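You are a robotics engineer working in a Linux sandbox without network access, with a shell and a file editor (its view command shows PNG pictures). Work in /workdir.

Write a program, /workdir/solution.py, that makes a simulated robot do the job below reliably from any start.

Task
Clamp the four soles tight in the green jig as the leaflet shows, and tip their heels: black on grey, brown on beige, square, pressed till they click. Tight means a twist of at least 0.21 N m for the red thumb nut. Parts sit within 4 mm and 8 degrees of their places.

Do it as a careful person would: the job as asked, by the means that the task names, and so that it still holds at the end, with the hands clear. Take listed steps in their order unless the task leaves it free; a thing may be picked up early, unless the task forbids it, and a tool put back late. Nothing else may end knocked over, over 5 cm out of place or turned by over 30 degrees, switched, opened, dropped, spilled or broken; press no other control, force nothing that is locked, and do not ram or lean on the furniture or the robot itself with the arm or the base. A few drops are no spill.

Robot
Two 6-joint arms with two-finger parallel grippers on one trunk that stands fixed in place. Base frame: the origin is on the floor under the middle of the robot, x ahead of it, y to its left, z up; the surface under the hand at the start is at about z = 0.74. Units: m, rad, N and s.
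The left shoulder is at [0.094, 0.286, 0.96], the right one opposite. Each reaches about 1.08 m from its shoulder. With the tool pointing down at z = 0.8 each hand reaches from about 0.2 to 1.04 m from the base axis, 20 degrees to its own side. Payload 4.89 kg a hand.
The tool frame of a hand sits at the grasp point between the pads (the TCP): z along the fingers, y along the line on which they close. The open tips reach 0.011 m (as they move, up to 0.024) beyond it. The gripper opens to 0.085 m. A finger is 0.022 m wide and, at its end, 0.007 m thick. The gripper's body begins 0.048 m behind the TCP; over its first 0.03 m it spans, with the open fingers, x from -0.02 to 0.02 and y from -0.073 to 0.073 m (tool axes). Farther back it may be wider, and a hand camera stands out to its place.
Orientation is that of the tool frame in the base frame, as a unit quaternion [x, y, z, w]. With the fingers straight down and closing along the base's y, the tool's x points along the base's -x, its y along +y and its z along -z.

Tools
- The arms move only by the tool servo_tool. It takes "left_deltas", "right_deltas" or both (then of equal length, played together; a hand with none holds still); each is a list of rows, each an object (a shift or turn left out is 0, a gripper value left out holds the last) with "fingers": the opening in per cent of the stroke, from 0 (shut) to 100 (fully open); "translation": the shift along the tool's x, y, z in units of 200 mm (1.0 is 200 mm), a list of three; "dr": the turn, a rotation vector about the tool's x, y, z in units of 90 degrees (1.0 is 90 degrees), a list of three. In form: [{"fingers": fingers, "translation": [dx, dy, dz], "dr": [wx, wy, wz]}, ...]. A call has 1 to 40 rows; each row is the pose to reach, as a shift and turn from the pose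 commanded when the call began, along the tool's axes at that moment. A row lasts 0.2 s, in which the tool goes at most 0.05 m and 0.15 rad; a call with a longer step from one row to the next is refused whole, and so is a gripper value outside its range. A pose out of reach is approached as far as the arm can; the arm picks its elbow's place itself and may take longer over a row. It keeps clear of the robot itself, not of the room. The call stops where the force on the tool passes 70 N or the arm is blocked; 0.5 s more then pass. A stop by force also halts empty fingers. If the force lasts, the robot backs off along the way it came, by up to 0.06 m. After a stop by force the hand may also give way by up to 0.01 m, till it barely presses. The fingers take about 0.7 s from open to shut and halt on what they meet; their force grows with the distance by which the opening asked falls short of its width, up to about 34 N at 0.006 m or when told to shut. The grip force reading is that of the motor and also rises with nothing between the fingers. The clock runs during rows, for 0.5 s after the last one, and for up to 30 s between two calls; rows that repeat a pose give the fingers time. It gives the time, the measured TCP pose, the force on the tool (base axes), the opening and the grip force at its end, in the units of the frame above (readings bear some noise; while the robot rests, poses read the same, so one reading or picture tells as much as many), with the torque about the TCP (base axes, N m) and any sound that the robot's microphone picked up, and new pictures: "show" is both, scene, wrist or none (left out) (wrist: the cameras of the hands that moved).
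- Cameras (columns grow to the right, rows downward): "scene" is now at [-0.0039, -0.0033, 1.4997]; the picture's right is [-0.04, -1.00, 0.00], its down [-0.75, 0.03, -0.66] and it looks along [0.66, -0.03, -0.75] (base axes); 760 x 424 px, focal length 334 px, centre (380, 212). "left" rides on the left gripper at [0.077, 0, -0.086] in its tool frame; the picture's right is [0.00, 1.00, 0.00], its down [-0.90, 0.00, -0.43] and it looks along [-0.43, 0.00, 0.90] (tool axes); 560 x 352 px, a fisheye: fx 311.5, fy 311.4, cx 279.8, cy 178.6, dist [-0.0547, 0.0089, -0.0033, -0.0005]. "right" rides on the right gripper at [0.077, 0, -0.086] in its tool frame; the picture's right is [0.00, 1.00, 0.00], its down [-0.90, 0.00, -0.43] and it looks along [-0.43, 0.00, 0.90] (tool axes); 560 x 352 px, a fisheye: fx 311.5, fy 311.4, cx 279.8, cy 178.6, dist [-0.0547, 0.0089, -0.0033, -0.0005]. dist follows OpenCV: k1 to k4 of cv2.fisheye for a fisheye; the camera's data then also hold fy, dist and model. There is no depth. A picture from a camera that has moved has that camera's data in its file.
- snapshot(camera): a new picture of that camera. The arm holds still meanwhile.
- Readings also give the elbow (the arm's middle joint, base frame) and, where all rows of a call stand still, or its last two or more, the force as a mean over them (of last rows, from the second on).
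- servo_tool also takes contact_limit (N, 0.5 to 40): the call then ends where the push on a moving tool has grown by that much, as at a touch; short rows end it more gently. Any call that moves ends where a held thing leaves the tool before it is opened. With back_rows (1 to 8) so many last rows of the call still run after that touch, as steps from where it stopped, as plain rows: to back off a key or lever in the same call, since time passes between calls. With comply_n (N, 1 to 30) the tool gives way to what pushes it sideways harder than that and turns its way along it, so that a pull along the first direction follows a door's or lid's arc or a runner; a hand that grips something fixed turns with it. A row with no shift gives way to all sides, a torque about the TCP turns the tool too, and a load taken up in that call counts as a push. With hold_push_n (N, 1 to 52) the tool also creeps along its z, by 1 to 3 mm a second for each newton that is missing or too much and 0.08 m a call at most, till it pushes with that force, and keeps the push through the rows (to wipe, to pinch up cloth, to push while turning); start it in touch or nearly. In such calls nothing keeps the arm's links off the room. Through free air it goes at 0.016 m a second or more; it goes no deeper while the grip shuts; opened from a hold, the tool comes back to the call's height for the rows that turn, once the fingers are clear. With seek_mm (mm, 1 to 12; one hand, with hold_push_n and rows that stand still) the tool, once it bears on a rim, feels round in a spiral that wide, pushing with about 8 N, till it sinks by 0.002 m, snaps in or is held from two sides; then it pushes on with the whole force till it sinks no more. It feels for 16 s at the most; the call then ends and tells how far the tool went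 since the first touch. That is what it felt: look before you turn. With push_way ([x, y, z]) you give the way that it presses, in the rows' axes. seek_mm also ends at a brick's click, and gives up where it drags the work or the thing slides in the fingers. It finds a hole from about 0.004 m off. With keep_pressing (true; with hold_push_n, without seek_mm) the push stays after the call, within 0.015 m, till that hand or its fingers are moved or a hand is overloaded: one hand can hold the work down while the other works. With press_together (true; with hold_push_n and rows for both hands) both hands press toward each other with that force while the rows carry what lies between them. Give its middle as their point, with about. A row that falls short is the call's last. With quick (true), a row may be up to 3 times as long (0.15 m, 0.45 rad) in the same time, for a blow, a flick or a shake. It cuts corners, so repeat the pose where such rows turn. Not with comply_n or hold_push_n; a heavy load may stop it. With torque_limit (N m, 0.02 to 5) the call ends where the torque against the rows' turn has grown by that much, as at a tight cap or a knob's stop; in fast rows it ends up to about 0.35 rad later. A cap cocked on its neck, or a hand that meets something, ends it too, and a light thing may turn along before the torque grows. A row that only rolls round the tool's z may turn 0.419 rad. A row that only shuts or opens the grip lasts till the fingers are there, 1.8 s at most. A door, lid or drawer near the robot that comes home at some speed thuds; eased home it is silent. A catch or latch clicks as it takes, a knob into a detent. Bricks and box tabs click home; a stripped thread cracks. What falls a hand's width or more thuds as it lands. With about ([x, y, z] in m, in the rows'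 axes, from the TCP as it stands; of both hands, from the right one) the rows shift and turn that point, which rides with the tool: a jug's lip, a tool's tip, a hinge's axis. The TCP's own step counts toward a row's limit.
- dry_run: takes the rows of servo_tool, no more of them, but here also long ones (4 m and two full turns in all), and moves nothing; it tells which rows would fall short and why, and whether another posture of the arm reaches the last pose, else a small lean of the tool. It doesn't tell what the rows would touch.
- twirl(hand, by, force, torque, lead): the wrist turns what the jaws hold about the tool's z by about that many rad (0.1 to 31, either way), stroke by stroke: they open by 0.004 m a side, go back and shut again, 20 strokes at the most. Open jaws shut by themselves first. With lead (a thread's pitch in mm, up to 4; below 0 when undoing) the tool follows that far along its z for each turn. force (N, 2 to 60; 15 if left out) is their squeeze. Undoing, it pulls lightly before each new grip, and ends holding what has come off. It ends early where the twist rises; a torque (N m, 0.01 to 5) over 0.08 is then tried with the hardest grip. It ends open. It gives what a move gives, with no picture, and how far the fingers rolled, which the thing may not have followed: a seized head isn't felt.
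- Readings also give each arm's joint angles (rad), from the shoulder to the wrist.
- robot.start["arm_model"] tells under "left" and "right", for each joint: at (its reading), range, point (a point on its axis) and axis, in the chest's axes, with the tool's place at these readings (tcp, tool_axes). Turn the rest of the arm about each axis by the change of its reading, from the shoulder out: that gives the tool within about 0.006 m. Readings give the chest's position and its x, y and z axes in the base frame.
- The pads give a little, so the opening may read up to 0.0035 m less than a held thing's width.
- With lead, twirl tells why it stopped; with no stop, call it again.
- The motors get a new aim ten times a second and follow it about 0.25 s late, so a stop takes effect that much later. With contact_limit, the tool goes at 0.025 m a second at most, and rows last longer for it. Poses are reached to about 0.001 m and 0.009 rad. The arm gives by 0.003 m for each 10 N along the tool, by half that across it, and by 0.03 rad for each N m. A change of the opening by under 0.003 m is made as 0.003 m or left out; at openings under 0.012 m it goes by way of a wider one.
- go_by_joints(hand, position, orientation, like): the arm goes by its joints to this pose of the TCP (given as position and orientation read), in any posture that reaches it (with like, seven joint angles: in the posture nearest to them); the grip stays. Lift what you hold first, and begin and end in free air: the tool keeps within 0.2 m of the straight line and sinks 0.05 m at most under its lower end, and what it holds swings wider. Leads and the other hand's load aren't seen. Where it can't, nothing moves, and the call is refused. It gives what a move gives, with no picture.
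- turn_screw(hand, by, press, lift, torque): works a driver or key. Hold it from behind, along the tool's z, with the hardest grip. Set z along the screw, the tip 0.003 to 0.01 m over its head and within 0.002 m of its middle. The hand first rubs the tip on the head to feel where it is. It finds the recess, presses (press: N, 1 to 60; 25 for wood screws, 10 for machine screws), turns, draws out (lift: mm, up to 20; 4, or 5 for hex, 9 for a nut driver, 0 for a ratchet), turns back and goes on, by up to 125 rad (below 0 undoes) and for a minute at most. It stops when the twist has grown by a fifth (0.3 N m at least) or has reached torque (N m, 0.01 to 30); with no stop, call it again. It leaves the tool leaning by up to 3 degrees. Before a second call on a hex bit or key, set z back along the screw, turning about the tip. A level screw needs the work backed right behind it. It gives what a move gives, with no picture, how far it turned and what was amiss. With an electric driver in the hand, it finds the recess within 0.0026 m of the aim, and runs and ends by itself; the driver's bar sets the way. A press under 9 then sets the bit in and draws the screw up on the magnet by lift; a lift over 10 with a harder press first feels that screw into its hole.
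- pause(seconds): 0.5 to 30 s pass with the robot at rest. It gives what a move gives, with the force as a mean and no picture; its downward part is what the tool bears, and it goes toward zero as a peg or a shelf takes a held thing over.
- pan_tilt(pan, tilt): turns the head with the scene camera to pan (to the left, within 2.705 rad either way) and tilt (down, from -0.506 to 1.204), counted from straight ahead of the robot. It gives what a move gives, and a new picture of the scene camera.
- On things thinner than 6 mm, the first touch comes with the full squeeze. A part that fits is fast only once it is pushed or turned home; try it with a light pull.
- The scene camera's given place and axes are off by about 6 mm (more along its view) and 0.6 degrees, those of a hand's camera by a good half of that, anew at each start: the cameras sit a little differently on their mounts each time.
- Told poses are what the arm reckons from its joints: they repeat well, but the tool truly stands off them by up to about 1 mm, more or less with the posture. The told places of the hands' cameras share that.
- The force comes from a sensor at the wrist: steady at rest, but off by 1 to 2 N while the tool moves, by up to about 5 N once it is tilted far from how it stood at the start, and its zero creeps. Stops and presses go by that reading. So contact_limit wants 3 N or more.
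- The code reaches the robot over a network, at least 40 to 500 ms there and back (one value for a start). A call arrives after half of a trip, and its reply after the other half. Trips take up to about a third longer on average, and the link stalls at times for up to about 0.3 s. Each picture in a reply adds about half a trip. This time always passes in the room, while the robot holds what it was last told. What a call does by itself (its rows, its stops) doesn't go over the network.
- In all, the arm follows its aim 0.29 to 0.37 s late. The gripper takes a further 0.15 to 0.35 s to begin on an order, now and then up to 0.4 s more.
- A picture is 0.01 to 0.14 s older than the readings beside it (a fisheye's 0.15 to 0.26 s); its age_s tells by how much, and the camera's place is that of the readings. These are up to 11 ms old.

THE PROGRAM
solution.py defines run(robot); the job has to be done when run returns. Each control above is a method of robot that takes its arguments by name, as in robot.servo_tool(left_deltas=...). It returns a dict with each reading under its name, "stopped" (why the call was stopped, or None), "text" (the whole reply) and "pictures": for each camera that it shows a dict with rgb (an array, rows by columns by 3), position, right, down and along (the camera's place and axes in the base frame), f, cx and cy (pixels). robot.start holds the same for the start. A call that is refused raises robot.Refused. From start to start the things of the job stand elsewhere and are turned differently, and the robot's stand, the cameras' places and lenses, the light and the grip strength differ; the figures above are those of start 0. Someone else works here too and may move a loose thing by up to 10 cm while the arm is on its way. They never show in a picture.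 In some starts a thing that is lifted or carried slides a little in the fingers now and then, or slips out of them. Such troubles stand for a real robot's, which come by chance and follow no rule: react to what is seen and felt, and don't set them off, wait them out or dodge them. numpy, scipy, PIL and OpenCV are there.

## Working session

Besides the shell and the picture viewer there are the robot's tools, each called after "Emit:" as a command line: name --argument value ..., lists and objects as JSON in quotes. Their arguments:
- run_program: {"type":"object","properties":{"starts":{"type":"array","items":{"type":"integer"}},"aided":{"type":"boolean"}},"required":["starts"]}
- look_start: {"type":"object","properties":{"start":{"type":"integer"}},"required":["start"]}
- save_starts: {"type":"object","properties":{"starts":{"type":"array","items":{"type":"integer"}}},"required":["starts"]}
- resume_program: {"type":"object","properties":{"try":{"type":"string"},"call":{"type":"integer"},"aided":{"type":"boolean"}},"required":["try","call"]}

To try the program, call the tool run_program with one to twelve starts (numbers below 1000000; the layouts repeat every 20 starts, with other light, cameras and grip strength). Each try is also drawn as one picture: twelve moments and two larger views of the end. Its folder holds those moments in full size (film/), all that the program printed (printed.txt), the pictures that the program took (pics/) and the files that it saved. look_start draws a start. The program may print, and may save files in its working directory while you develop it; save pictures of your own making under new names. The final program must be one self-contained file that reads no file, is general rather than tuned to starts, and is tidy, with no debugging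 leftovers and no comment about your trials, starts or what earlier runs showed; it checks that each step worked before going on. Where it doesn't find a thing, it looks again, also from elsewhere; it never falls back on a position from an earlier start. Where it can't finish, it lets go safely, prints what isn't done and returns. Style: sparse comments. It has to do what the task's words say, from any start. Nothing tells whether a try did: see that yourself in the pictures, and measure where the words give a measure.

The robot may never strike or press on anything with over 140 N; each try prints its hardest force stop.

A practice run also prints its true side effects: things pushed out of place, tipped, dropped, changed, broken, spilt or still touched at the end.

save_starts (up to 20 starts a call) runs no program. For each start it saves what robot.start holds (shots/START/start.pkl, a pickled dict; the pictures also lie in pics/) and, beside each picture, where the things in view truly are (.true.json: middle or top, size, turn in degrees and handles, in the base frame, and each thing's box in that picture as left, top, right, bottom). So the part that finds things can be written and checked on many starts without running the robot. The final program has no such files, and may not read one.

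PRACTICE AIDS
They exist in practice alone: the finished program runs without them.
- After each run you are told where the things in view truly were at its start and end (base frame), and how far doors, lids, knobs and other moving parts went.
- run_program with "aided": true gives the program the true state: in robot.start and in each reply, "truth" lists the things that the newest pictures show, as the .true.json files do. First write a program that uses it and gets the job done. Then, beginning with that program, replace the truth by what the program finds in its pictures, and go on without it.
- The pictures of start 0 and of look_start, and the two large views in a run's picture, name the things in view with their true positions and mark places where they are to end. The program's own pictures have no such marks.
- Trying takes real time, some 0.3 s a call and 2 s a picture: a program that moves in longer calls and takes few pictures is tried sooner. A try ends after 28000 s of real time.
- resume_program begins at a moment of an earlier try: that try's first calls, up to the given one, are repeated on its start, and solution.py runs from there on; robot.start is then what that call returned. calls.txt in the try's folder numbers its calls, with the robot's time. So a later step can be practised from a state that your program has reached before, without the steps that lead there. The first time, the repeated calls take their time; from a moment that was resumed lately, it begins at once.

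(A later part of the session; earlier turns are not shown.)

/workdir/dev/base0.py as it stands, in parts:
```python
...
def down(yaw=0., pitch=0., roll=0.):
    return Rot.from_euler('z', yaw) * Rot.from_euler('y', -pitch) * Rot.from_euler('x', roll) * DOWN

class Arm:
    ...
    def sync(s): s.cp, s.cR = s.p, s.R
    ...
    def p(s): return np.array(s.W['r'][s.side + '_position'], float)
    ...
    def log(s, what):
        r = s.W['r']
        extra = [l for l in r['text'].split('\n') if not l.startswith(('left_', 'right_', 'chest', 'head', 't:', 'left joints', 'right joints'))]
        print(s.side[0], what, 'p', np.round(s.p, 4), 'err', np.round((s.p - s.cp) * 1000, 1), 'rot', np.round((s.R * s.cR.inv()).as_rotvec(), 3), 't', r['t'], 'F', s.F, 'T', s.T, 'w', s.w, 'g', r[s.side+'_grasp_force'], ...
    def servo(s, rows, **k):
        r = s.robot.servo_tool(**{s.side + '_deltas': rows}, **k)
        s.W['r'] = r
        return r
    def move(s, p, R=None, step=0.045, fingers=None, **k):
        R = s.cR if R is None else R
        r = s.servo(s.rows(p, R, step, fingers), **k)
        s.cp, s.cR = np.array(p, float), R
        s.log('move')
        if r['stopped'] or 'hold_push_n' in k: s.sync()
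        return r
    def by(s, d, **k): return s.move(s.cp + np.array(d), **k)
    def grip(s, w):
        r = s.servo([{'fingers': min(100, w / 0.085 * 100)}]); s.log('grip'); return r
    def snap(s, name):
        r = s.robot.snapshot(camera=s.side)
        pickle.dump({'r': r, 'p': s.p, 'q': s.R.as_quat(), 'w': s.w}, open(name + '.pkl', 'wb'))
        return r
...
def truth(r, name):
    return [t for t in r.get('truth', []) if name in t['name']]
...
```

```bash
cd /workdir && cut -c1-420 runs/014_start60/printed.txt
```

```text
l move p [0.8149 0.3495 0.8793] err [ 0.9 -0.5 -0.7] rot [-0.004  0.004 -0.006] t 131.1 F [ 0.4 -0.4  0.3] T [ 0.05  0.04 -0.01] w 0.0464 g 0.0  
l move p [0.8152 0.3492 0.7668] err [ 1.2 -0.8 -0.9] rot [ 0.     0.002 -0.004] t 132.8 F [0.2 0.  0.6] T [ 0.01  0.03 -0.01] w 0.0464 g 0.0  
l grip p [0.8152 0.3492 0.7668] err [ 1.2 -0.8 -0.9] rot [-0.002  0.002 -0.004] t 134.2 F [ 0.3 -0.2  1. ] T [0.01 0.06 0.  ] w 0.0296 g 41.8  
l move p [0.8152 0.3494 0.8475] err [ 1.2 -0.6 -0.2] rot [ 0.     0.002 -0.004] t 135.6 F [ 0.3  0.  -0.4] T [-0.01  0.05 -0.02] w 0.0296 g 41.7  
l move p [0.6567 0.0951 0.8474] err [-0.3  0.1 -0.3] rot [ 0.     0.002 -0.004] t 138.4 F [ 0.5  0.  -0.1] T [0.   0.07 0.01] w 0.0296 g 41.2  
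l move p [0.6568 0.0952 0.827 ] err [-0.2  0.2  0.3] rot [-0.002  0.002 -0.004] t 139.5 F [ 0.6 -0.3  0. ] T [0.05 0.09 0.01] w 0.0296 g 41.8  
   TRUTH red thumb nut [0.655, 0.095, 0.81] -22.0 0 [0.8, 0.819] 
l move p [0.6598 0.0953 0.8266] err [ 0.3  0.3 -0.1] rot [ 0.     0.002 -0.004] t 140.8 F [-0.1 -0.4 -0.3] T [ 0.04 -0.01  0.  ] w 0.0296 g 41.7  
   TRUTH red thumb nut [0.658, 0.095, 0.809] -22.0 0 [0.8, 0.819] 
l move p [0.6595 0.0952 0.8143] err [0.  0.2 7.6] rot [-0.002  0.002 -0.004] t 145.0 F [ 0.3 -0.1  0.6] T [0.01 0.   0.01] w 0.0296 g 41.6 stopped in row 15 (left hand): the force on the tool changed by as muc 
   TRUTH red thumb nut [0.658, 0.095, 0.797] -22.0 0 [0.787, 0.806] 
l seek p [0.6594 0.0952 0.8143] err [-0.1  0.   0. ] rot [ 0.002 -0.008 -0.01 ] t 151.4 F [ 0.7 -0.1  0.3] T [0.02 0.03 0.01] w 0.0296 g 41.6 stopped in row 5 (left hand): it sank and bears again, or is held from ['the left tool went since the first touch: [-0.0002, 0.0, 0.0]']
   TRUTH red thumb nut [0.658, 0.095, 0.797] -22.0 0 [0.787, 0.806] 
l move p [0.6594 0.0952 0.8143] err [ 0.  0. 12.] rot [0. 0. 0.] t 153.5 F [ 0.  -0.5  1.6] T [0.07 0.02 0.  ] w 0.0296 g 41.2 stopped in row 5 (left hand): the force on the tool changed by as much 
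   TRUTH red thumb nut [0.658, 0.095, 0.797] -22.0 0 [0.787, 0.806] 
l twirl p [0.6585 0.0952 0.8129] err [-0.9  0.  -1.4] rot [ 0.011  0.01  -2.715] t 184.8 F [ 0.2 -0.5  0.3] T [0.06 0.03 0.  ] w 0.044 g 0.0  ['fingers rolled: 9.006', 'strokes: 4']
['stopped', 'text', 't', 'chest position', 'chest axes', 'head pan, tilt', 'fingers rolled', 'strokes', 'truth', 'pictures']
   TRUTH red thumb nut [0.658, 0.095, 0.795] -177.0 0 [0.785, 0.804] 
l twirl p [0.6577 0.0948 0.8116] err [-0.8 -0.4 -1.3] rot [-0.009 -0.005  0.423] t 224.4 F [ 0.3  0.  -0.1] T [ 0.01  0.05 -0.02] w 0.044 g 0.0  ['fingers rolled: 9.006', 'strokes: 4']
['stopped', 'text', 't', 'chest position', 'chest axes', 'head pan, tilt', 'fingers rolled', 'strokes', 'truth', 'pictures']
   TRUTH red thumb nut [0.658, 0.095, 0.793] 29.0 0 [0.784, 0.803] 
l twirl p [0.6579 0.0953 0.8106] err [ 0.2  0.5 -1. ] rot [-0.01   0.001  0.424] t 264.3 F [ 0.4 -0.5 -0.6] T [0.09 0.05 0.  ] w 0.044 g 0.1  ['fingers rolled: 9.006', 'strokes: 4']
['stopped', 'text', 't', 'chest position', 'chest axes', 'head pan, tilt', 'fingers rolled', 'strokes', 'truth', 'pictures']
   TRUTH red thumb nut [0.658, 0.095, 0.791] -126.0 0 [0.782, 0.801] 
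l twirl p [0.6582 0.0953 0.8088] err [ 0.3  0.  -1.8] rot [-0.005  0.02   0.421] t 305.3 F [ 0.1 -0.5  0.4] T [0.08 0.02 0.  ] w 0.044 g 0.2  ['fingers rolled: 9.006', 'strokes: 4']
['stopped', 'text', 't', 'chest position', 'chest axes', 'head pan, tilt', 'fingers rolled', 'strokes', 'truth', 'pictures']
   TRUTH red thumb nut [0.658, 0.095, 0.79] 79.0 0 [0.78, 0.799] 
l twirl p [0.658  0.0952 0.808 ] err [-0.2 -0.1 -0.8] rot [0.01  0.032 2.261] t 331.3 F [ 0.6 -0.4  0.3] T [0.06 0.07 0.  ] w 0.044 g 0.0 the twist at the wrist rose to the torque asked for ['fingers rolled: 1.868', 'strokes: 3', 'stopped: the twist at the wrist rose to the torque asked for']
['stopped', 'text', 't', 'chest position', 'chest axes', 'head pan, tilt', 'fingers rolled', 'strokes', 'truth', 'pictures']
   TRUTH red thumb nut [0.658, 0.095, 0.789] -29.0 0 [0.78, 0.799] 
l grip p [0.658  0.0952 0.8081] err [0.  0.  0.1] rot [0. 0. 0.] t 333.2 F [ 0.6 -0.5  0.3] T [0.07 0.07 0.  ] w 0.05 g 0.0  
l move p [0.6575 0.0953 0.8885] err [-0.5  0.1  0.5] rot [ 0.001 -0.002  0.   ] t 334.4 F [ 0.7 -0.4  0.3] T [ 0.05  0.09 -0.02] w 0.05 g 0.0  
   TRUTH red thumb nut [0.658, 0.095, 0.789] -29.0 0 [0.78, 0.799] 
   TRUTH red thumb nut [0.628, 0.453, 0.749] 167.0 0 [0.74, 0.759] 
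   TRUTH clamp bar [0.657, 0.001, 0.773] 90.0 0 [0.766, 0.78] 
   TRUTH left grey sandal sole [0.619, 0.143, 0.775] 180.0 0 [0.752, 0.798] 
   TRUTH right grey sandal sole [0.619, 0.047, 0.775] 180.0 0 [0.752, 0.798] 
   TRUTH left beige sandal sole [0.619, -0.047, 0.775] 180.0 0 [0.752, 0.798] 
   TRUTH right beige sandal sole [0.619, -0.143, 0.775] 180.0 0 [0.752, 0.798] 
l move p [0.6577 0.0951 0.888 ] err [-0.3 -0.1  0. ] rot [0. 0. 0.] t 335.8 F [ 0.8 -0.4  0.2] T [ 0.06  0.12 -0.02] w 0.05 g 0.1  
[-0.38992085  0.92081309 -0.00699858 -0.00399919] [0.295, 0.553, 0.0, 1.529, 2.086, 1.555, 1.096]
l move p [0.6276 0.4532 0.8795] err [-0.4  0.2 -0.5] rot [-0.002 -0.004  0.002] t 338.4 F [ 0.1 -0.2  1. ] T [ 0.02  0.   -0.02] w 0.0468 g 0.0  
l move p [0.6282 0.4531 0.7676] err [ 0.2  0.1 -0.1] rot [ 0.    -0.004  0.002] t 340.0 F [ 0.2 -0.5  0.4] T [0.07 0.03 0.  ] w 0.0468 g 0.1  
l grip p [0.6282 0.4534 0.7675] err [ 0.2  0.4 -0.2] rot [ 0.    -0.004  0.002] t 341.6 F [0.2 0.  0.4] T [ 0.    0.03 -0.01] w 0.0292 g 41.7  
l move p [0.628  0.4534 0.8478] err [0.  0.4 0.1] rot [ 0.    -0.004  0.002] t 343.0 F [ 0.9 -0.4  0. ] T [ 0.06  0.12 -0.01] w 0.0292 g 41.6  
l move p [ 0.6565 -0.0952  0.8486] err [-0.5 -0.2  0.9] rot [ 0.    -0.004  0.002] t 347.7 F [0.2 0.  0.2] T [ 0.01  0.03 -0.01] w 0.0292 g 41.5  
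l move p [ 0.6565 -0.0949  0.8275] err [-0.5  0.1  0.8] rot [ 0.    -0.004  0.002] t 348.7 F [ 0.4 -0.5  0.4] T [0.07 0.06 0.  ] w 0.0292 g 41.9  
   TRUTH red thumb nut [0.656, -0.095, 0.809] 167.0 0 [0.8, 0.819] 
l move p [ 0.6586 -0.0949  0.8273] err [0.1 0.1 0.6] rot [ 0.    -0.004  0.002] t 350.1 F [ 0.  -0.5  0.5] T [ 0.08 -0.02  0.  ] w 0.0292 g 42.3  
   TRUTH red thumb nut [0.658, -0.095, 0.809] 167.0 0 [0.8, 0.819] 
l move p [ 0.6584 -0.0948  0.8151] err [-0.1  0.2  8.4] rot [ 0.    -0.004  0.002] t 353.9 F [0.4 0.  1.5] T [0.05 0.05 0.  ] w 0.0292 g 41.3 stopped in row 14 (left hand): the force on the tool changed by as muc 
   TRUTH red thumb nut [0.658, -0.095, 0.797] 167.0 0 [0.787, 0.806] 
l seek p [ 0.6583 -0.0948  0.8151] err [-0.1  0.   0. ] rot [-0.002 -0.006 -0.   ] t 360.5 F [ 0.2 -0.1  1.4] T [0.04 0.   0.01] w 0.0288 g 41.7 stopped in row 5 (left hand): it sank and bears again, or is held from ['the left tool went since the first touch: [-0.0001, 0.0, 0.0]']
   TRUTH red thumb nut [0.658, -0.095, 0.797] 166.0 0 [0.787, 0.806] 
l move p [ 0.6583 -0.0948  0.8151] err [ 0.  0. 12.] rot [0. 0. 0.] t 362.5 F [-0.1  0.2  2.2] T [ 0.01 -0.01  0.01] w 0.0288 g 41.9 stopped in row 5 (left hand): the force on the tool changed by as much 
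   TRUTH red thumb nut [0.658, -0.095, 0.797] 166.0 0 [0.787, 0.806] 
l twirl p [ 0.658  -0.0949  0.8137] err [-0.3 -0.1 -1.4] rot [ 0.023 -0.011 -2.718] t 393.9 F [ 0.2 -0.5  0.7] T [ 0.08  0.04 -0.01] w 0.0428 g 0.1  ['fingers rolled: 9.006', 'strokes: 4']
['stopped', 'text', 't', 'chest position', 'chest axes', 'head pan, tilt', 'fingers rolled', 'strokes', 'truth', 'pictures']
   TRUTH red thumb nut [0.658, -0.095, 0.795] 10.0 0 [0.785, 0.804] 
l twirl p [ 0.6582 -0.0947  0.8119] err [ 0.2  0.2 -1.8] rot [-0.003  0.015  0.437] t 433.5 F [ 0.5 -0.5  0.3] T [0.07 0.08 0.  ] w 0.0436 g 0.0  ['fingers rolled: 9.006', 'strokes: 4']
['stopped', 'text', 't', 'chest position', 'chest axes', 'head pan, tilt', 'fingers rolled', 'strokes', 'truth', 'pictures']
   TRUTH red thumb nut [0.658, -0.095, 0.793] -145.0 0 [0.784, 0.803] 
l twirl p [ 0.6582 -0.0948  0.8106] err [ 0.  -0.1 -1.3] rot [0.005 0.008 0.42 ] t 475.2 F [ 0.1 -0.5  0.7] T [ 0.08  0.01 -0.01] w 0.0428 g 0.1  ['fingers rolled: 9.006', 'strokes: 4']
['stopped', 'text', 't', 'chest position', 'chest axes', 'head pan, tilt', 'fingers rolled', 'strokes', 'truth', 'pictures']
   TRUTH red thumb nut [0.658, -0.095, 0.791] 58.0 0 [0.782, 0.801] 
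l twirl p [ 0.6582 -0.0936  0.8088] err [ 0.   1.2 -1.8] rot [0.001 0.009 0.425] t 517.4 F [ 0.2 -0.5  0.1] T [ 0.08  0.02 -0.01] w 0.044 g 0.0  ['fingers rolled: 9.006', 'strokes: 4']
['stopped', 'text', 't', 'chest position', 'chest axes', 'head pan, tilt', 'fingers rolled', 'strokes', 'truth', 'pictures']
   TRUTH red thumb nut [0.658, -0.095, 0.79] -98.0 0 [0.78, 0.799] 
l twirl p [ 0.6586 -0.0946  0.8083] err [ 0.4 -1.  -0.5] rot [0.016 0.013 1.247] t 542.9 F [ 0.4 -0.3  0.1] T [0.06 0.06 0.  ] w 0.044 g 0.0 the twist at the wrist rose to the torque asked for ['fingers rolled: 1.763', 'strokes: 4', 'stopped: the twist at the wrist rose to the torque asked for']
['stopped', 'text', 't', 'chest position', 'chest axes', 'head pan, tilt', 'fingers rolled', 'strokes', 'truth', 'pictures']
   TRUTH red thumb nut [0.658, -0.095, 0.789] 154.0 0 [0.78, 0.799] 
l grip p [ 0.6586 -0.0946  0.8083] err [0. 0. 0.] rot [0. 0. 0.] t 544.5 F [ 0.  -0.3  0.1] T [0.06 0.01 0.  ] w 0.05 g 0.0  
l move p [ 0.6585 -0.0947  0.8888] err [-0.1 -0.1  0.5] rot [-0.    -0.002  0.   ] t 545.7 F [ 0.  -0.3 -0.1] T [ 0.06 -0.02 -0.03] w 0.05 g 0.1  
   TRUTH red thumb nut [0.658, 0.095, 0.789] -29.0 0 [0.78, 0.799] 
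   TRUTH red thumb nut [0.658, -0.095, 0.789] 154.0 0 [0.78, 0.799] 
   TRUTH clamp bar [0.657, 0.001, 0.773] 90.0 0 [0.766, 0.78] 
   TRUTH left grey sandal sole [0.619, 0.143, 0.775] 180.0 0 [0.752, 0.798] 
   TRUTH right grey sandal sole [0.619, 0.047, 0.775] 180.0 0 [0.752, 0.798] 
   TRUTH left beige sandal sole [0.619, -0.047, 0.775] 180.0 0 [0.752, 0.798] 
   TRUTH right beige sandal sole [0.619, -0.143, 0.775] 180.0 0 [0.752, 0.798] 
l move p [ 0.6586 -0.0948  0.8888] err [ 0.  -0.2  0.5] rot [0. 0. 0.] t 547.1 F [-0.1 -0.1  0. ] T [ 0.03 -0.03 -0.02] w 0.05 g 0.1  
[ 0.09296514  0.99562671 -0.00699738 -0.00599775] [0.534, 0.805, 0.0, 1.087, 1.888, 1.553, 0.347]
```

```bash
cd /workdir && tail -2 runs/014_start60/calls.txt
cat > dev/exp_tip.py <<'EOF'

def near(r, name, p):
    t = min(truth(r, name), key=lambda t: np.hypot(t['centre'][0]-p[0], t['centre'][1]-p[1]))
    print('   TRUTH', t['name'], t['centre'], t['yaw'], t['tilt'], t['foot_top_z'], {k: v for k, v in t.items() if k not in ('name','centre','yaw','tilt','foot_top_z','size','box')} or '')
    return t
def run(robot):
    W = {'r': robot.pause(seconds=0.5)}
    L, R = Arm(robot, 'left', W), Arm(robot, 'right', W)
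    L.move([0.6, 0.35, 0.95], down())
    for k, (src, yaw, y, mode) in enumerate((((0.806, -0.231), 64 - 90, 0.1425, 0), ((0.862, -0.427), -114 + 90, 0.0475, 1), ((0.904, -0.268), -12, -0.0475, 2), ((0.43, -0.25), 0, -0.1425, 3))):
        R.move([*src, 0.86], down(math.radians(yaw)), fingers=35)
        R.move([*src, 0.757 + 0.0164], step=0.02)
        R.grip(0)
        R.by([0, 0, 0.09], step=0.03)
        R.move([0.7243, y, R.cp[2]], down(), step=0.03)
        R.move([0.7243, y, 0.798 + 0.017 + 0.0164 + 0.004], step=0.03); t = near(R.snap('t%d_a' % k), 'tip', R.p)
        R.by([0.7243 - t['centre'][0] + (0.002 if mode == 2 else 0), y - t['centre'][1] + (0.001 if mode == 1 else 0), 0]); r = R.snap('t%d_b' % k); near(r, 'tip', R.p); near(r, 'sole', R.p)
        R.by([0, 0, -0.02], step=0.001, contact_limit=3); near(R.snap('t%d_c' % k), 'tip', R.p)
        R.servo([{}] * 5, hold_push_n=10, seek_mm=3); R.log('seek'); R.sync(); near(R.snap('t%d_d' % k), 'tip', R.p)
        R.grip(0.03)
        R.by([0, 0, 0.025]); near(R.snap('t%d_e' % k), 'tip', R.p)
        R.grip(0)
        R.by([0, 0, -0.03], step=0.002, contact_limit=3); near(R.snap('t%d_f' % k), 'tip', R.p)
        for f in (15, 25, 35, 45):
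            R.servo([{}] * 10, hold_push_n=f); R.log('press %d' % f); R.sync(); near(R.snap('t%d_g%d' % (k, f)), 'tip', R.p)
        R.by([0, 0, 0.06]); r = R.snap('t%d_h' % k); near(r, 'tip', R.p); near(r, 'sole', R.p)
EOF
cat dev/base0.py dev/exp_tip.py > solution.py && python3 -m py_compile solution.py
```

```text
132 546.0 s snapshot
133 547.1 s servo_tool
```

Emit:
resume_program --try "014_start60" --call 133 --aided true

```text
start 60: the program ran to its end; ended at 739 s after 118 calls; force stops 3, the hardest at 94 N; side effects: none; picture: runs/015_start60/film.png
truly, at the start (base frame, m): left grey sandal sole middle [0.618, 0.263, 0.763], turned -178.0 degrees; right grey sandal sole middle [0.618, -0.263, 0.763], turned 179.0 degrees; left beige sandal sole middle [0.618, 0.369, 0.763], turned 179.0 degrees; right beige sandal sole middle [0.561, -0.402, 0.763], turned 180.0 degrees; clamp bar middle [0.792, 0.123, 0.747], turned 90.0 degrees; red thumb nut middle [0.814, 0.35, 0.749], turned -23.0 degrees; red thumb nut middle [0.628, 0.453, 0.749], turned 167.0 degrees; black peg tip middle [0.806, -0.231, 0.748], turned 64.0 degrees; black peg tip middle [0.862, -0.427, 0.748], turned -114.0 degrees; brown peg tip middle [0.904, -0.268, 0.748], turned -102.0 degrees; brown peg tip middle [0.571, -0.046, 0.76], turned 11.0 degrees; tip holder middle [0.832, -0.319, 0.753], turned -86.0 degrees; water coupling middle [0.645, 0.525, 0.772], turned 90.0 degrees; seat core middle [0.55, 0.525, 0.748], turned -90.0 degrees; copper sprue bush middle [0.7, 0.525, 0.762], turned -90.0 degrees; tipping leaflet middle [0.924, 0.009, 0.873], turned -89.0 degrees
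truly, at the end (base frame, m): left grey sandal sole middle [0.618, 0.144, 0.775], turned -180.0 degrees; right grey sandal sole middle [0.619, 0.046, 0.775], turned -180.0 degrees; left beige sandal sole middle [0.619, -0.047, 0.775], turned 180.0 degrees; right beige sandal sole middle [0.619, -0.144, 0.775], turned 180.0 degrees; clamp bar middle [0.657, 0.001, 0.773], turned 90.0 degrees; red thumb nut middle [0.658, 0.095, 0.789], turned -29.0 degrees; red thumb nut middle [0.658, -0.095, 0.789], turned 151.0 degrees; black peg tip middle [0.723, 0.143, 0.795], turned 90.0 degrees; black peg tip middle [0.725, 0.048, 0.794], turned -90.0 degrees; brown peg tip middle [0.724, -0.143, 0.794], turned 0.0 degrees; tipping leaflet middle [0.89, -0.037, 0.885], turned -75.0 degrees; tip holder middle [0.832, -0.343, 0.753], turned -91.0 degrees; copper sprue bush middle [0.7, 0.525, 0.762], turned -90.0 degrees; seat core middle [0.55, 0.525, 0.748], turned -90.0 degrees; drilled holder middle [0.705, 0.525, 0.753], turned -90.0 degrees; guide pillar middle [0.765, 0.525, 0.792], turned -90.0 degrees
1.8 stopped in row 5 (right hand): it sank and bears again, or is held fro ['the right tool went since the first touch: [-0.0021, -0.0012, -0.0016]', 'stops so far: 3, the hardest at 94 N']
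   TRUTH brown peg tip [0.723, -0.144, 0.801] 0.0 2 [0.792, 0.81] 
r grip p [ 0.7225 -0.1437  0.8201] err [0. 0. 0.] rot [-0.     0.002  0.   ] t 719.5 F [ 0.6  0.2 -0.4] T [-0.01  0.07  0.01] w 0.0304 g 0.1  ['stops so far: 3, the hardest at 94 N']
r move p [ 0.7229 -0.144   0.8444] err [ 0.4 -0.3 -0.7] rot [0. 0. 0.] t 720.5 F [ 0.1  0.6 -0.8] T [-0.09  0.   -0.01] w 0.0304 g 0.1  ['stops so far: 3, the hardest at 94 N']
   TRUTH brown peg tip [0.723, -0.144, 0.801] 0.0 2 [0.792, 0.81] 
r grip p [ 0.7228 -0.144   0.8448] err [ 0.3 -0.3 -0.3] rot [0. 0. 0.] t 722.3 F [-0.1  0.3 -0.5] T [-0.05 -0.02  0.  ] w 0.0 g 33.7  ['stops so far: 3, the hardest at 94 N']
r move p [ 0.7225 -0.144   0.8333] err [ 0.  -0.3 18.2] rot [0. 0. 0.] t 724.7 F [-0.1  0.2  0.7] T [-0.02 -0.03  0.01] w 0.0 g 31.6 stopped in row 8 (right hand): the force on the tool changed by as muc ['stops so far: 3, the hardest at 94 N']
   TRUTH brown peg tip [0.723, -0.144, 0.801] 0.0 2 [0.792, 0.81] 
r press 15 p [ 0.7226 -0.1434  0.8313] err [ 0.1  0.6 -2. ] rot [0. 0. 0.] t 727.9 F [-4.1 -1.1 16. ] T [-0.03  0.17  0.01] w 0.0 g 31.6  ['stops so far: 3, the hardest at 94 N']
   TRUTH brown peg tip [0.723, -0.143, 0.799] 0.0 2 [0.791, 0.808] 
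r press 25 p [ 0.7232 -0.1435  0.8263] err [ 0.6 -0.1 -5. ] rot [0. 0. 0.] t 731.1 F [-5.6 -2.  23.9] T [-0.08  0.25  0.  ] w 0.0 g 32.0  ['heard: snap', 'stops so far: 3, the hardest at 94 N']
   TRUTH brown peg tip [0.724, -0.143, 0.795] 0.0 0 [0.786, 0.803] 
r press 35 p [ 0.7236 -0.1434  0.8262] err [ 0.4  0.1 -0.1] rot [0. 0. 0.] t 734.2 F [-9.3 -3.  36.3] T [-0.07  0.38  0.  ] w 0.0 g 31.7  ['stops so far: 3, the hardest at 94 N']
   TRUTH brown peg tip [0.724, -0.143, 0.794] 0.0 0 [0.786, 0.803] 
r press 45 p [ 0.7239 -0.1434  0.8262] err [0.3 0.  0. ] rot [0. 0. 0.] t 737.4 F [-11.   -3.6  44.5] T [-0.09  0.47  0.01] w 0.0 g 32.0  ['stops so far: 3, the hardest at 94 N']
   TRUTH brown peg tip [0.724, -0.143, 0.794] 0.0 0 [0.786, 0.803] 
r move p [ 0.723  -0.1435  0.8635] err [ -0.9  -0.1 -22.7] rot [0. 0. 0.] t 739.0 F [-0.3  0.  -1.1] T [ 0.   -0.05  0.  ] w 0.0 g 33.6  ['stops so far: 3, the hardest at 94 N']
   TRUTH brown peg tip [0.724, -0.143, 0.794] 0.0 0 [0.786, 0.803] 
   TRUTH right beige sandal sole [0.619, -0.144, 0.775] 180.0 0 [0.752, 0.798]
```

```bash
cd /workdir && cut -c1-380 runs/015_start60/printed.txt
```

```text
l move p [0.6003 0.3495 0.9498] err [ 0.3 -0.5 -0.2] rot [0.002 0.006 0.   ] t 553.4 F [-0.2 -0.3  0.2] T [ 0.06 -0.03  0.  ] w 0.0496 g 0.0  
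r move p [ 0.8057 -0.2325  0.8613] err [-0.3 -1.5  1.3] rot [0.    0.    0.004] t 556.2 F [ 0.4  0.8 -1. ] T [-0.12  0.05 -0.01] w 0.03 g 0.1  
r move p [ 0.8058 -0.2322  0.7749] err [-0.2 -1.2  1.5] rot [0.    0.    0.004] t 558.1 F [-0.2  0.4  2.7] T [-0.07  0.14 -0.02] w 0.03 g 0.7  
r grip p [ 0.8059 -0.2328  0.7757] err [-0.1 -1.8  2.3] rot [-0.004  0.001  0.004] t 559.5 F [ 0.2 -0.1  3.6] T [-0.2   0.11  0.  ] w 0.018 g 41.3  
r move p [ 0.806  -0.2317  0.8631] err [ 0.  -0.7 -0.3] rot [0.    0.    0.004] t 561.8 F [0.5 0.3 0.4] T [-0.02  0.05  0.  ] w 0.018 g 42.2  
r move p [0.724  0.1415 0.8637] err [-0.3 -1.   0.3] rot [ 0.004 -0.004  0.002] t 565.2 F [ 0.6 -0.2 -0.5] T [0.04 0.05 0.  ] w 0.018 g 42.4  
r move p [0.7237 0.1417 0.8359] err [-0.6 -0.8  0.5] rot [ 0.006 -0.004  0.002] t 566.2 F [-0.1  1.  -0.4] T [-0.13  0.    0.01] w 0.018 g 42.0  
   TRUTH black peg tip [0.723, 0.142, 0.808] 90.0 3 [0.799, 0.817] 
r move p [0.7251 0.1419 0.8353] err [-0.5 -1.1 -0.1] rot [ 0.006 -0.004  0.002] t 567.6 F [ 0.   0.5 -0.2] T [-0.06 -0.02  0.01] w 0.018 g 41.5  
   TRUTH black peg tip [0.725, 0.142, 0.808] 90.0 3 [0.799, 0.817] 
   TRUTH left grey sandal sole [0.619, 0.143, 0.775] 180.0 0 [0.752, 0.798] 
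r move p [0.7248 0.1418 0.8321] err [-0.8 -1.2 16.7] rot [ 0.006 -0.004  0.002] t 569.9 F [-1.   0.6 -0.9] T [-0.12  0.02  0.01] w 0.018 g 42.0 stopped in row 6 (right hand): the force on the tool changed by as muc 
   TRUTH black peg tip [0.725, 0.142, 0.806] 90.0 3 [0.797, 0.815] 
r seek p [0.7243 0.1418 0.823 ] err [-0.5  0.  -9.1] rot [-0.012  0.01   0.   ] t 578.5 F [0.6 0.2 0.4] T [-0.12  0.1   0.  ] w 0.018 g 42.1 stopped in row 5 (right hand): it sank and bears again, or is held fro ['the right tool went since the first touch: [-0.001, -0.0003, -0.0051]']
   TRUTH black peg tip [0.723, 0.142, 0.796] 90.0 2 [0.787, 0.805] 
r grip p [0.7242 0.1426 0.8233] err [-0.1  0.8  0.3] rot [0. 0. 0.] t 580.3 F [0.8 0.4 0. ] T [-0.05  0.09 -0.01] w 0.03 g 0.1  
r move p [0.7241 0.1424 0.8483] err [-0.2  0.6  0.3] rot [0. 0. 0.] t 581.3 F [ 0.3  0.6 -0.8] T [-0.07  0.03  0.  ] w 0.03 g 0.0  
   TRUTH black peg tip [0.723, 0.143, 0.796] 90.0 2 [0.787, 0.805] 
r grip p [0.724  0.1425 0.8484] err [-0.3  0.7  0.4] rot [0. 0. 0.] t 583.3 F [ 0.4  0.3 -0.6] T [-0.04  0.05  0.  ] w 0.0 g 34.2  
r move p [0.724  0.1424 0.8284] err [-0.3  0.6 10.4] rot [0. 0. 0.] t 586.6 F [0.7 0.4 1.7] T [-0.04  0.08 -0.02] w 0.0 g 33.4 stopped in row 13 (right hand): the force on the tool changed by as mu 
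   TRUTH black peg tip [0.724, 0.143, 0.796] 90.0 1 [0.787, 0.805] 
r press 15 p [0.724  0.143  0.8265] err [ 0.   0.6 -1.9] rot [-0.002 -0.     0.   ] t 589.8 F [-2.1 -1.4 13.1] T [-0.11  0.17 -0.02] w 0.0 g 31.5  ['heard: snap']
   TRUTH black peg tip [0.724, 0.143, 0.795] 90.0 2 [0.786, 0.804] 
r press 25 p [0.7241 0.1429 0.826 ] err [ 0.1 -0.1 -0.5] rot [ 0.002 -0.004  0.   ] t 593.0 F [-4.4 -3.4 25. ] T [-0.13  0.21 -0.02] w 0.0 g 31.8  
   TRUTH black peg tip [0.724, 0.143, 0.794] 90.0 0 [0.786, 0.803] 
r press 35 p [0.7245 0.1429 0.8262] err [0.4 0.  0.2] rot [ 0.004 -0.004  0.   ] t 596.2 F [-4.3 -4.6 35. ] T [-0.13  0.19 -0.01] w 0.0 g 31.5  
   TRUTH black peg tip [0.724, 0.143, 0.794] 90.0 0 [0.786, 0.803] 
r press 45 p [0.7246 0.1429 0.8261] err [ 0.1  0.  -0.1] rot [ 0.004 -0.002  0.   ] t 599.3 F [-6.1 -4.4 43.9] T [-0.13  0.32 -0.01] w 0.0 g 32.2  
   TRUTH black peg tip [0.724, 0.143, 0.794] 90.0 0 [0.786, 0.803] 
r move p [0.7249 0.1432 0.8607] err [  0.3   0.3 -25.4] rot [-0.008  0.012 -0.   ] t 600.9 F [ 0.6  0.2 -1.1] T [-0.04  0.09 -0.01] w 0.0 g 34.1  
   TRUTH black peg tip [0.724, 0.143, 0.794] 90.0 0 [0.786, 0.803] 
   TRUTH left grey sandal sole [0.619, 0.144, 0.775] -180.0 0 [0.752, 0.798] 
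r move p [ 0.8622 -0.4276  0.8363] err [  0.2  -0.6 -23.7] rot [-0.001  0.013  0.006] t 604.9 F [-0.4  0.7 -0.3] T [-0.11 -0.06  0.01] w 0.03 g 0.0  
r move p [ 0.8623 -0.4258  0.7632] err [  0.3   1.2 -10.2] rot [-0.002  0.     0.008] t 607.4 F [-3.9  3.9 24.2] T [0.16 0.06 0.06] w 0.0264 g 0.1  
r grip p [ 0.8629 -0.4259  0.7639] err [ 0.9  1.1 -9.5] rot [0.    0.    0.002] t 609.4 F [-3.2  5.3 26.8] T [0.07 0.1  0.09] w 0.018 g 39.0  
r move p [ 0.862  -0.4276  0.8392] err [  0.   -0.6 -24.2] rot [-0.008  0.012 -0.   ] t 610.8 F [ 0.7 -0.1 -0.7] T [0.02 0.09 0.01] w 0.018 g 39.2  
r move p [0.7237 0.0473 0.8384] err [ -0.6  -0.2 -25. ] rot [-0.002  0.012  0.002] t 615.1 F [ 0.3 -0.2 -0.3] T [ 0.04  0.02 -0.01] w 0.0176 g 38.8  
r move p [0.7243 0.0477 0.8152] err [  0.    0.2 -20.2] rot [0.    0.01  0.002] t 616.1 F [-2.5 -0.3 10.1] T [-0.02  0.13  0.02] w 0.0176 g 38.8  
   TRUTH black peg tip [0.724, 0.048, 0.8] -90.0 1 [0.791, 0.808] 
r move p [0.7243 0.0477 0.8156] err [ -0.3  -0.3 -19.8] rot [0.    0.008 0.002] t 617.5 F [-1.6 -0.4 10. ] T [0.   0.08 0.01] w 0.0176 g 38.6  
   TRUTH black peg tip [0.724, 0.048, 0.8] -90.0 1 [0.791, 0.808] 
   TRUTH right grey sandal sole [0.618, 0.046, 0.775] -180.0 0 [0.752, 0.798] 
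r move p [0.7244 0.0478 0.8156] err [-0.2 -0.2  0.2] rot [-0.002  0.012  0.002] t 619.1 F [-0.1 -0.3  1.3] T [0.   0.01 0.01] w 0.0176 g 38.7 stopped in row 3 (right hand): the force on the tool changed by as muc 
   TRUTH black peg tip [0.724, 0.048, 0.8] -90.0 1 [0.791, 0.808] 
r seek p [0.7234 0.046  0.8156] err [-1.  -1.8  0. ] rot [ 0.006 -0.02  -0.   ] t 625.5 F [-0.1  0.6 -0.2] T [-0.01  0.   -0.03] w 0.0176 g 39.0 stopped in row 5 (right hand): it sank and bears again, or is held fro ['the right tool went since the first touch: [-0.001, -0.002, 0.0002]']
   TRUTH black peg tip [0.723, 0.046, 0.8] -90.0 0 [0.791, 0.809] 
r grip p [0.7234 0.0461 0.8156] err [0.  0.1 0. ] rot [0. 0. 0.] t 627.3 F [ 0.3  0.3 -0.5] T [-0.03  0.04  0.  ] w 0.0304 g 0.0  
r move p [0.723  0.046  0.8407] err [-0.4  0.   0.1] rot [0. 0. 0.] t 628.3 F [ 0.3  0.4 -0.6] T [-0.06  0.02  0.01] w 0.0304 g 0.0  
   TRUTH black peg tip [0.723, 0.047, 0.8] -90.0 0 [0.791, 0.808] 
r grip p [0.723  0.0461 0.8407] err [-0.4  0.1  0.1] rot [0. 0. 0.] t 630.3 F [ 0.2  0.7 -0.7] T [-0.11  0.01  0.01] w 0.0 g 30.4  
r move p [0.7232 0.0459 0.8318] err [-0.2 -0.1 21.2] rot [0. 0. 0.] t 632.4 F [0.4 0.3 1. ] T [-0.05  0.05  0.01] w 0.0 g 29.6 stopped in row 7 (right hand): the force on the tool changed by as muc 
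   TRUTH black peg tip [0.723, 0.047, 0.8] -90.0 0 [0.791, 0.808] 
r press 15 p [0.7234 0.0464 0.8312] err [ 0.2  0.5 -0.6] rot [0. 0. 0.] t 635.6 F [-2.3 -1.4 15.4] T [-0.07  0.19  0.01] w 0.0 g 32.4  
   TRUTH black peg tip [0.724, 0.047, 0.799] -90.0 2 [0.791, 0.808] 
r press 25 p [0.7241 0.0464 0.83  ] err [ 0.7  0.  -1.2] rot [0.002 0.    0.   ] t 638.7 F [-4.6 -1.4 24. ] T [-0.08  0.25  0.01] w 0.0 g 31.7  
   TRUTH black peg tip [0.724, 0.047, 0.798] -90.0 1 [0.789, 0.807] 
r press 35 p [0.7244 0.0466 0.8259] err [ 0.3  0.2 -4.1] rot [ 0.    -0.006 -0.   ] t 641.9 F [-4.3 -3.7 35.1] T [-0.12  0.26  0.01] w 0.0 g 31.8  ['heard: snap']
   TRUTH black peg tip [0.725, 0.047, 0.794] -90.0 0 [0.786, 0.803] 
r press 45 p [0.7246 0.0468 0.8258] err [ 0.2  0.2 -0.1] rot [0.002 0.    0.   ] t 645.1 F [-7.1 -3.6 44.4] T [-0.09  0.38  0.02] w 0.0 g 31.7  
   TRUTH black peg tip [0.725, 0.048, 0.794] -90.0 0 [0.786, 0.803] 
r move p [0.7239 0.046  0.8609] err [ -0.7  -0.8 -24.9] rot [-0.004  0.008  0.   ] t 646.6 F [ 0.   0.5 -0.6] T [-0.05 -0.02 -0.01] w 0.0 g 30.2  
   TRUTH black peg tip [0.725, 0.048, 0.794] -90.0 0 [0.786, 0.803] 
   TRUTH right grey sandal sole [0.619, 0.046, 0.775] -180.0 0 [0.752, 0.798] 
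r move p [ 0.8944 -0.2656  0.8451] err [ -9.6   2.4 -14.9] rot [0.012 0.019 0.023] t 649.6 F [-36.5   7.6  20.8] T [0.52 0.25 0.61] w 0.032 g 2.5  
r move p [ 0.8913 -0.2689  0.8401] err [-12.7  -0.9  66.7] rot [0.038 0.002 0.051] t 650.9 F [-8.2  0.4  4.9] T [0.04 0.06 0.17] w 0.0316 g 0.1 stopped in row 3 (right hand): the force on the tool passed its limit  ['stops so far: 1, the hardest at 94 N']
r grip p [ 0.8933 -0.2686  0.8382] err [ 2.   0.3 -1.9] rot [-0.014  0.001 -0.012] t 652.5 F [ 0.1  0.4 -0.4] T [-0.05  0.    0.01] w 0.0 g 29.5  ['stops so far: 1, the hardest at 94 N']
r move p [ 0.8932 -0.2681  0.9278] err [ 1.9  0.8 -2.3] rot [-0.014  0.001 -0.012] t 653.9 F [ 0.   0.3 -0.4] T [-0.03 -0.03  0.02] w 0.0 g 29.4  ['stops so far: 1, the hardest at 94 N']
r move p [ 0.7284 -0.0445  0.9246] err [ 4.1  3.  -5.5] rot [-0.01  -0.004 -0.01 ] t 656.7 F [0.5 0.3 0.4] T [-0.05  0.04  0.02] w 0.0 g 29.8  ['stops so far: 1, the hardest at 94 N']
r move p [ 0.7288 -0.0456  0.8303] err [ 4.5  1.9 -5.1] rot [-0.01   0.002 -0.008] t 658.4 F [0.  0.5 0.8] T [-0.07 -0.01  0.04] w 0.0 g 29.4  ['stops so far: 1, the hardest at 94 N']
   TRUTH black peg tip [0.725, 0.048, 0.794] -90.0 0 [0.786, 0.803] 
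r move p [ 0.7289 -0.1415  0.8318] err [ 3.3  1.5 -3.6] rot [-0.008  0.    -0.01 ] t 660.3 F [ 0.1  1.  -0.5] T [-0.15  0.04  0.  ] w 0.0 g 29.2  ['stops so far: 1, the hardest at 94 N']
   TRUTH black peg tip [0.725, 0.048, 0.794] -90.0 0 [0.786, 0.803] 
   TRUTH right beige sandal sole [0.619, -0.143, 0.775] 180.0 0 [0.752, 0.798] 
r move p [ 0.7293 -0.141   0.8211] err [3.7 2.  5.7] rot [-0.01   0.002 -0.01 ] t 664.2 F [0.1 0.9 0.2] T [-0.11  0.01 -0.01] w 0.0 g 29.8 stopped in row 14 (right hand): the force on the tool changed by as mu ['stops so far: 1, the hardest at 94 N']
   TRUTH black peg tip [0.725, 0.048, 0.794] -90.0 0 [0.786, 0.803] 
r seek p [ 0.7275 -0.1416  0.8121] err [-1.8 -0.6 -9. ] rot [0. 0. 0.] t 670.1 F [0.4 0.9 1. ] T [-0.09  0.04  0.  ] w 0.0 g 30.8 stopped in row 5 (right hand): it sank and bears again, or is held fro ['the right tool went since the first touch: [-0.0016, -0.001, -0.0051]', 'stops so far: 1, the hardest at 94 N']
   TRUTH black peg tip [0.725, 0.048, 0.794] -90.0 0 [0.786, 0.803] 
r grip p [ 0.7269 -0.1415  0.8137] err [-0.6  0.1  1.6] rot [-0.    -0.002  0.   ] t 673.5 F [0.1 0.  0. ] T [0.   0.02 0.  ] w 0.03 g 0.0  ['stops so far: 1, the hardest at 94 N']
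r move p [ 0.7279 -0.1415  0.8351] err [ 0.4  0.1 -2. ] rot [-0.    -0.002  0.   ] t 674.5 F [ 0.2  0.4 -0.8] T [-0.05  0.03 -0.02] w 0.03 g 0.0  ['stops so far: 1, the hardest at 94 N']
   TRUTH black peg tip [0.725, 0.048, 0.794] -90.0 0 [0.786, 0.803] 
r grip p [ 0.7279 -0.1414  0.8351] err [ 0.4  0.2 -2. ] rot [-0.    -0.002  0.   ] t 676.3 F [ 0.2  0.5 -0.7] T [-0.06  0.03 -0.01] w 0.0 g 33.6  ['stops so far: 1, the hardest at 94 N']
r move p [ 0.728  -0.1414  0.8214] err [ 0.5  0.2 14.3] rot [-0.    -0.002  0.   ] t 678.9 F [0.6 0.2 0. ] T [-0.02  0.06  0.02] w 0.0 g 33.7 stopped in row 10 (right hand): the force on the tool changed by as mu ['stops so far: 1, the hardest at 94 N']
   TRUTH black peg tip [0.725, 0.048, 0.794] -90.0 0 [0.786, 0.803] 
r press 15 p [ 0.7267 -0.142   0.8094] err [ -1.3  -0.6 -12. ] rot [0.    0.002 0.002] t 682.1 F [-5.4 -1.  15. ] T [-0.06  0.12  0.  ] w 0.0 g 33.7  ['stops so far: 1, the hardest at 94 N']
   TRUTH black peg tip [0.725, 0.048, 0.794] -90.0 0 [0.786, 0.803] 
r press 25 p [ 0.727  -0.1415  0.8076] err [ 0.3  0.5 -1.8] rot [ 0.002 -0.    -0.   ] t 685.3 F [-8.4  0.2 26.2] T [0.12 0.23 0.  ] w 0.0 g 32.2  ['stops so far: 1, the hardest at 94 N']
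   TRUTH black peg tip [0.725, 0.048, 0.794] -90.0 0 [0.786, 0.803] 
r press 35 p [ 0.7274 -0.141   0.8107] err [0.4 0.5 3.1] rot [0. 0. 0.] t 687.4 F [-1.9  0.5  5.6] T [-0.08  0.1   0.  ] w 0.0 g 34.0 stopped in row 6 (right hand): the force on the tool passed its limit  ['stops so far: 2, the hardest at 94 N']
   TRUTH black peg tip [0.725, 0.048, 0.794] -90.0 0 [0.786, 0.803] 
r press 45 p [ 0.7276 -0.1406  0.8114] err [0.2 0.4 0.7] rot [0. 0. 0.] t 689.2 F [-1.6  0.5  6.9] T [-0.02  0.02 -0.01] w 0.0 g 33.0 stopped in row 4 (right hand): the force on the tool passed its limit  ['stops so far: 3, the hardest at 94 N']
   TRUTH black peg tip [0.725, 0.048, 0.794] -90.0 0 [0.786, 0.803] 
r move p [ 0.727  -0.1412  0.8658] err [-0.6 -0.6 -5.6] rot [-0.002 -0.002 -0.002] t 690.8 F [-0.1  0.5 -0.9] T [-0.05 -0.02 -0.01] w 0.0 g 33.3  ['stops so far: 3, the hardest at 94 N']
   TRUTH black peg tip [0.725, 0.048, 0.794] -90.0 0 [0.786, 0.803] 
   TRUTH right beige sandal sole [0.619, -0.143, 0.775] 180.0 0 [0.751, 0.798] 
r move p [ 0.4296 -0.2505  0.854 ] err [-0.4 -0.5 -6. ] rot [ 0.004 -0.002 -0.002] t 693.6 F [ 0.5  0.8 -0.4] T [-0.09  0.06 -0.01] w 0.03 g 0.2  ['stops so far: 3, the hardest at 94 N']
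r move p [ 0.4303 -0.2502  0.7676] err [ 0.3 -0.2 -5.8] rot [ 0.002  0.004 -0.002] t 695.4 F [ 0.1  0.6 -0.4] T [-0.08  0.01  0.01] w 0.03 g 0.1  ['stops so far: 3, the hardest at 94 N']
r grip p [ 0.4302 -0.2502  0.7675] err [ 0.2 -0.2 -5.9] rot [ 0.002  0.004 -0.002] t 697.2 F [0.4 0.3 0. ] T [-0.03  0.06  0.  ] w 0.0176 g 42.2  ['stops so far: 3, the hardest at 94 N']
r move p [ 0.4289 -0.2504  0.8575] err [-1.1 -0.4 -5.9] rot [ 0.002  0.004 -0.002] t 698.7 F [-0.1  0.2 -0.5] T [-0.02 -0.02 -0.01] w 0.0176 g 41.6  ['stops so far: 3, the hardest at 94 N']
r move p [ 0.7243 -0.1426  0.8579] err [ 0.  -0.1 -5.5] rot [ 0.002  0.004 -0.002] t 701.7 F [-0.3  0.5  0.1] T [-0.07 -0.07 -0.01] w 0.0176 g 41.6  ['stops so far: 3, the hardest at 94 N']
r move p [ 0.7241 -0.1429  0.8297] err [-0.2 -0.4 -5.7] rot [ 0.002  0.002 -0.002] t 702.7 F [-0.2  0.3  0.3] T [-0.03 -0.05  0.  ] w 0.0176 g 41.8  ['stops so far: 3, the hardest at 94 N']
   TRUTH brown peg tip [0.724, -0.143, 0.811] 0.0 0 [0.802, 0.819] 
r move p [ 0.7242 -0.1429  0.8297] err [-0.4 -0.9 -5.7] rot [ 0.002  0.004 -0.002] t 704.1 F [-0.3  0.4  0.2] T [-0.04 -0.05  0.  ] w 0.0176 g 41.9  ['stops so far: 3, the hardest at 94 N']
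   TRUTH brown peg tip [0.724, -0.143, 0.811] 0.0 0 [0.802, 0.819] 
   TRUTH right beige sandal sole [0.619, -0.143, 0.775] 180.0 0 [0.752, 0.798] 
r move p [ 0.7245 -0.1428  0.8229] err [-0.1 -0.8  7.5] rot [ 0.002  0.004 -0.002] t 707.2 F [0.5 0.9 0. ] T [-0.13  0.03  0.01] w 0.0176 g 41.6 stopped in row 10 (right hand): the force on the tool changed by as mu ['stops so far: 3, the hardest at 94 N']
   TRUTH brown peg tip [0.724, -0.143, 0.804] 0.0 0 [0.795, 0.812] 
r seek p [ 0.7225 -0.1437  0.8201] err [-2.  -0.9 -2.8] rot [ 0.014 -0.028  0.002] t 717.7 F [ 1.2  0.1 -0.1] T [-0.01  0.09  0.  ] w 0.0176 g 41.8 stopped in row 5 (right hand): it sank and bears again, or is held fro ['the right tool went since the first touch: [-0.0021, -0.0012, -0.0016]', 'stops so far: 3, the hardest at 94 N']
   TRUTH brown peg tip [0.723, -0.144, 0.801] 0.0 2 [0.792, 0.81] 
r grip p [ 0.7225 -0.1437  0.8201] err [0. 0. 0.] rot [-0.     0.002  0.   ] t 719.5 F [ 0.6  0.2 -0.4] T [-0.01  0.07  0.01] w 0.0304 g 0.1  ['stops so far: 3, the hardest at 94 N']
r move p [ 0.7229 -0.144   0.8444] err [ 0.4 -0.3 -0.7] rot [0. 0. 0.] t 720.5 F [ 0.1  0.6 -0.8] T [-0.09  0.   -0.01] w 0.0304 g 0.1  ['stops so far: 3, the hardest at 94 N']
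   TRUTH brown peg tip [0.723, -0.144, 0.801] 0.0 2 [0.792, 0.81] 
r grip p [ 0.7228 -0.144   0.8448] err [ 0.3 -0.3 -0.3] rot [0. 0. 0.] t 722.3 F [-0.1  0.3 -0.5] T [-0.05 -0.02  0.  ] w 0.0 g 33.7  ['stops so far: 3, the hardest at 94 N']
r move p [ 0.7225 -0.144   0.8333] err [ 0.  -0.3 18.2] rot [0. 0. 0.] t 724.7 F [-0.1  0.2  0.7] T [-0.02 -0.03  0.01] w 0.0 g 31.6 stopped in row 8 (right hand): the force on the tool changed by as muc ['stops so far: 3, the hardest at 94 N']
   TRUTH brown peg tip [0.723, -0.144, 0.801] 0.0 2 [0.792, 0.81] 
r press 15 p [ 0.7226 -0.1434  0.8313] err [ 0.1  0.6 -2. ] rot [0. 0. 0.] t 727.9 F [-4.1 -1.1 16. ] T [-0.03  0.17  0.01] w 0.0 g 31.6  ['stops so far: 3, the hardest at 94 N']
   TRUTH brown peg tip [0.723, -0.143, 0.799] 0.0 2 [0.791, 0.808] 
r press 25 p [ 0.7232 -0.1435  0.8263] err [ 0.6 -0.1 -5. ] rot [0. 0. 0.] t 731.1 F [-5.6 -2.  23.9] T [-0.08  0.25  0.  ] w 0.0 g 32.0  ['heard: snap', 'stops so far: 3, the hardest at 94 N']
   TRUTH brown peg tip [0.724, -0.143, 0.795] 0.0 0 [0.786, 0.803] 
r press 35 p [ 0.7236 -0.1434  0.8262] err [ 0.4  0.1 -0.1] rot [0. 0. 0.] t 734.2 F [-9.3 -3.  36.3] T [-0.07  0.38  0.  ] w 0.0 g 31.7  ['stops so far: 3, the hardest at 94 N']
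   TRUTH brown peg tip [0.724, -0.143, 0.794] 0.0 0 [0.786, 0.803] 
r press 45 p [ 0.7239 -0.1434  0.8262] err [0.3 0.  0. ] rot [0. 0. 0.] t 737.4 F [-11.   -3.6  44.5] T [-0.09  0.47  0.01] w 0.0 g 32.0  ['stops so far: 3, the hardest at 94 N']
   TRUTH brown peg tip [0.724, -0.143, 0.794] 0.0 0 [0.786, 0.803] 
r move p [ 0.723  -0.1435  0.8635] err [ -0.9  -0.1 -22.7] rot [0. 0. 0.] t 739.0 F [-0.3  0.  -1.1] T [ 0.   -0.05  0.  ] w 0.0 g 33.6  ['stops so far: 3, the hardest at 94 N']
   TRUTH brown peg tip [0.724, -0.143, 0.794] 0.0 0 [0.786, 0.803] 
   TRUTH right beige sandal sole [0.619, -0.144, 0.775] 180.0 0 [0.752, 0.798] 
```

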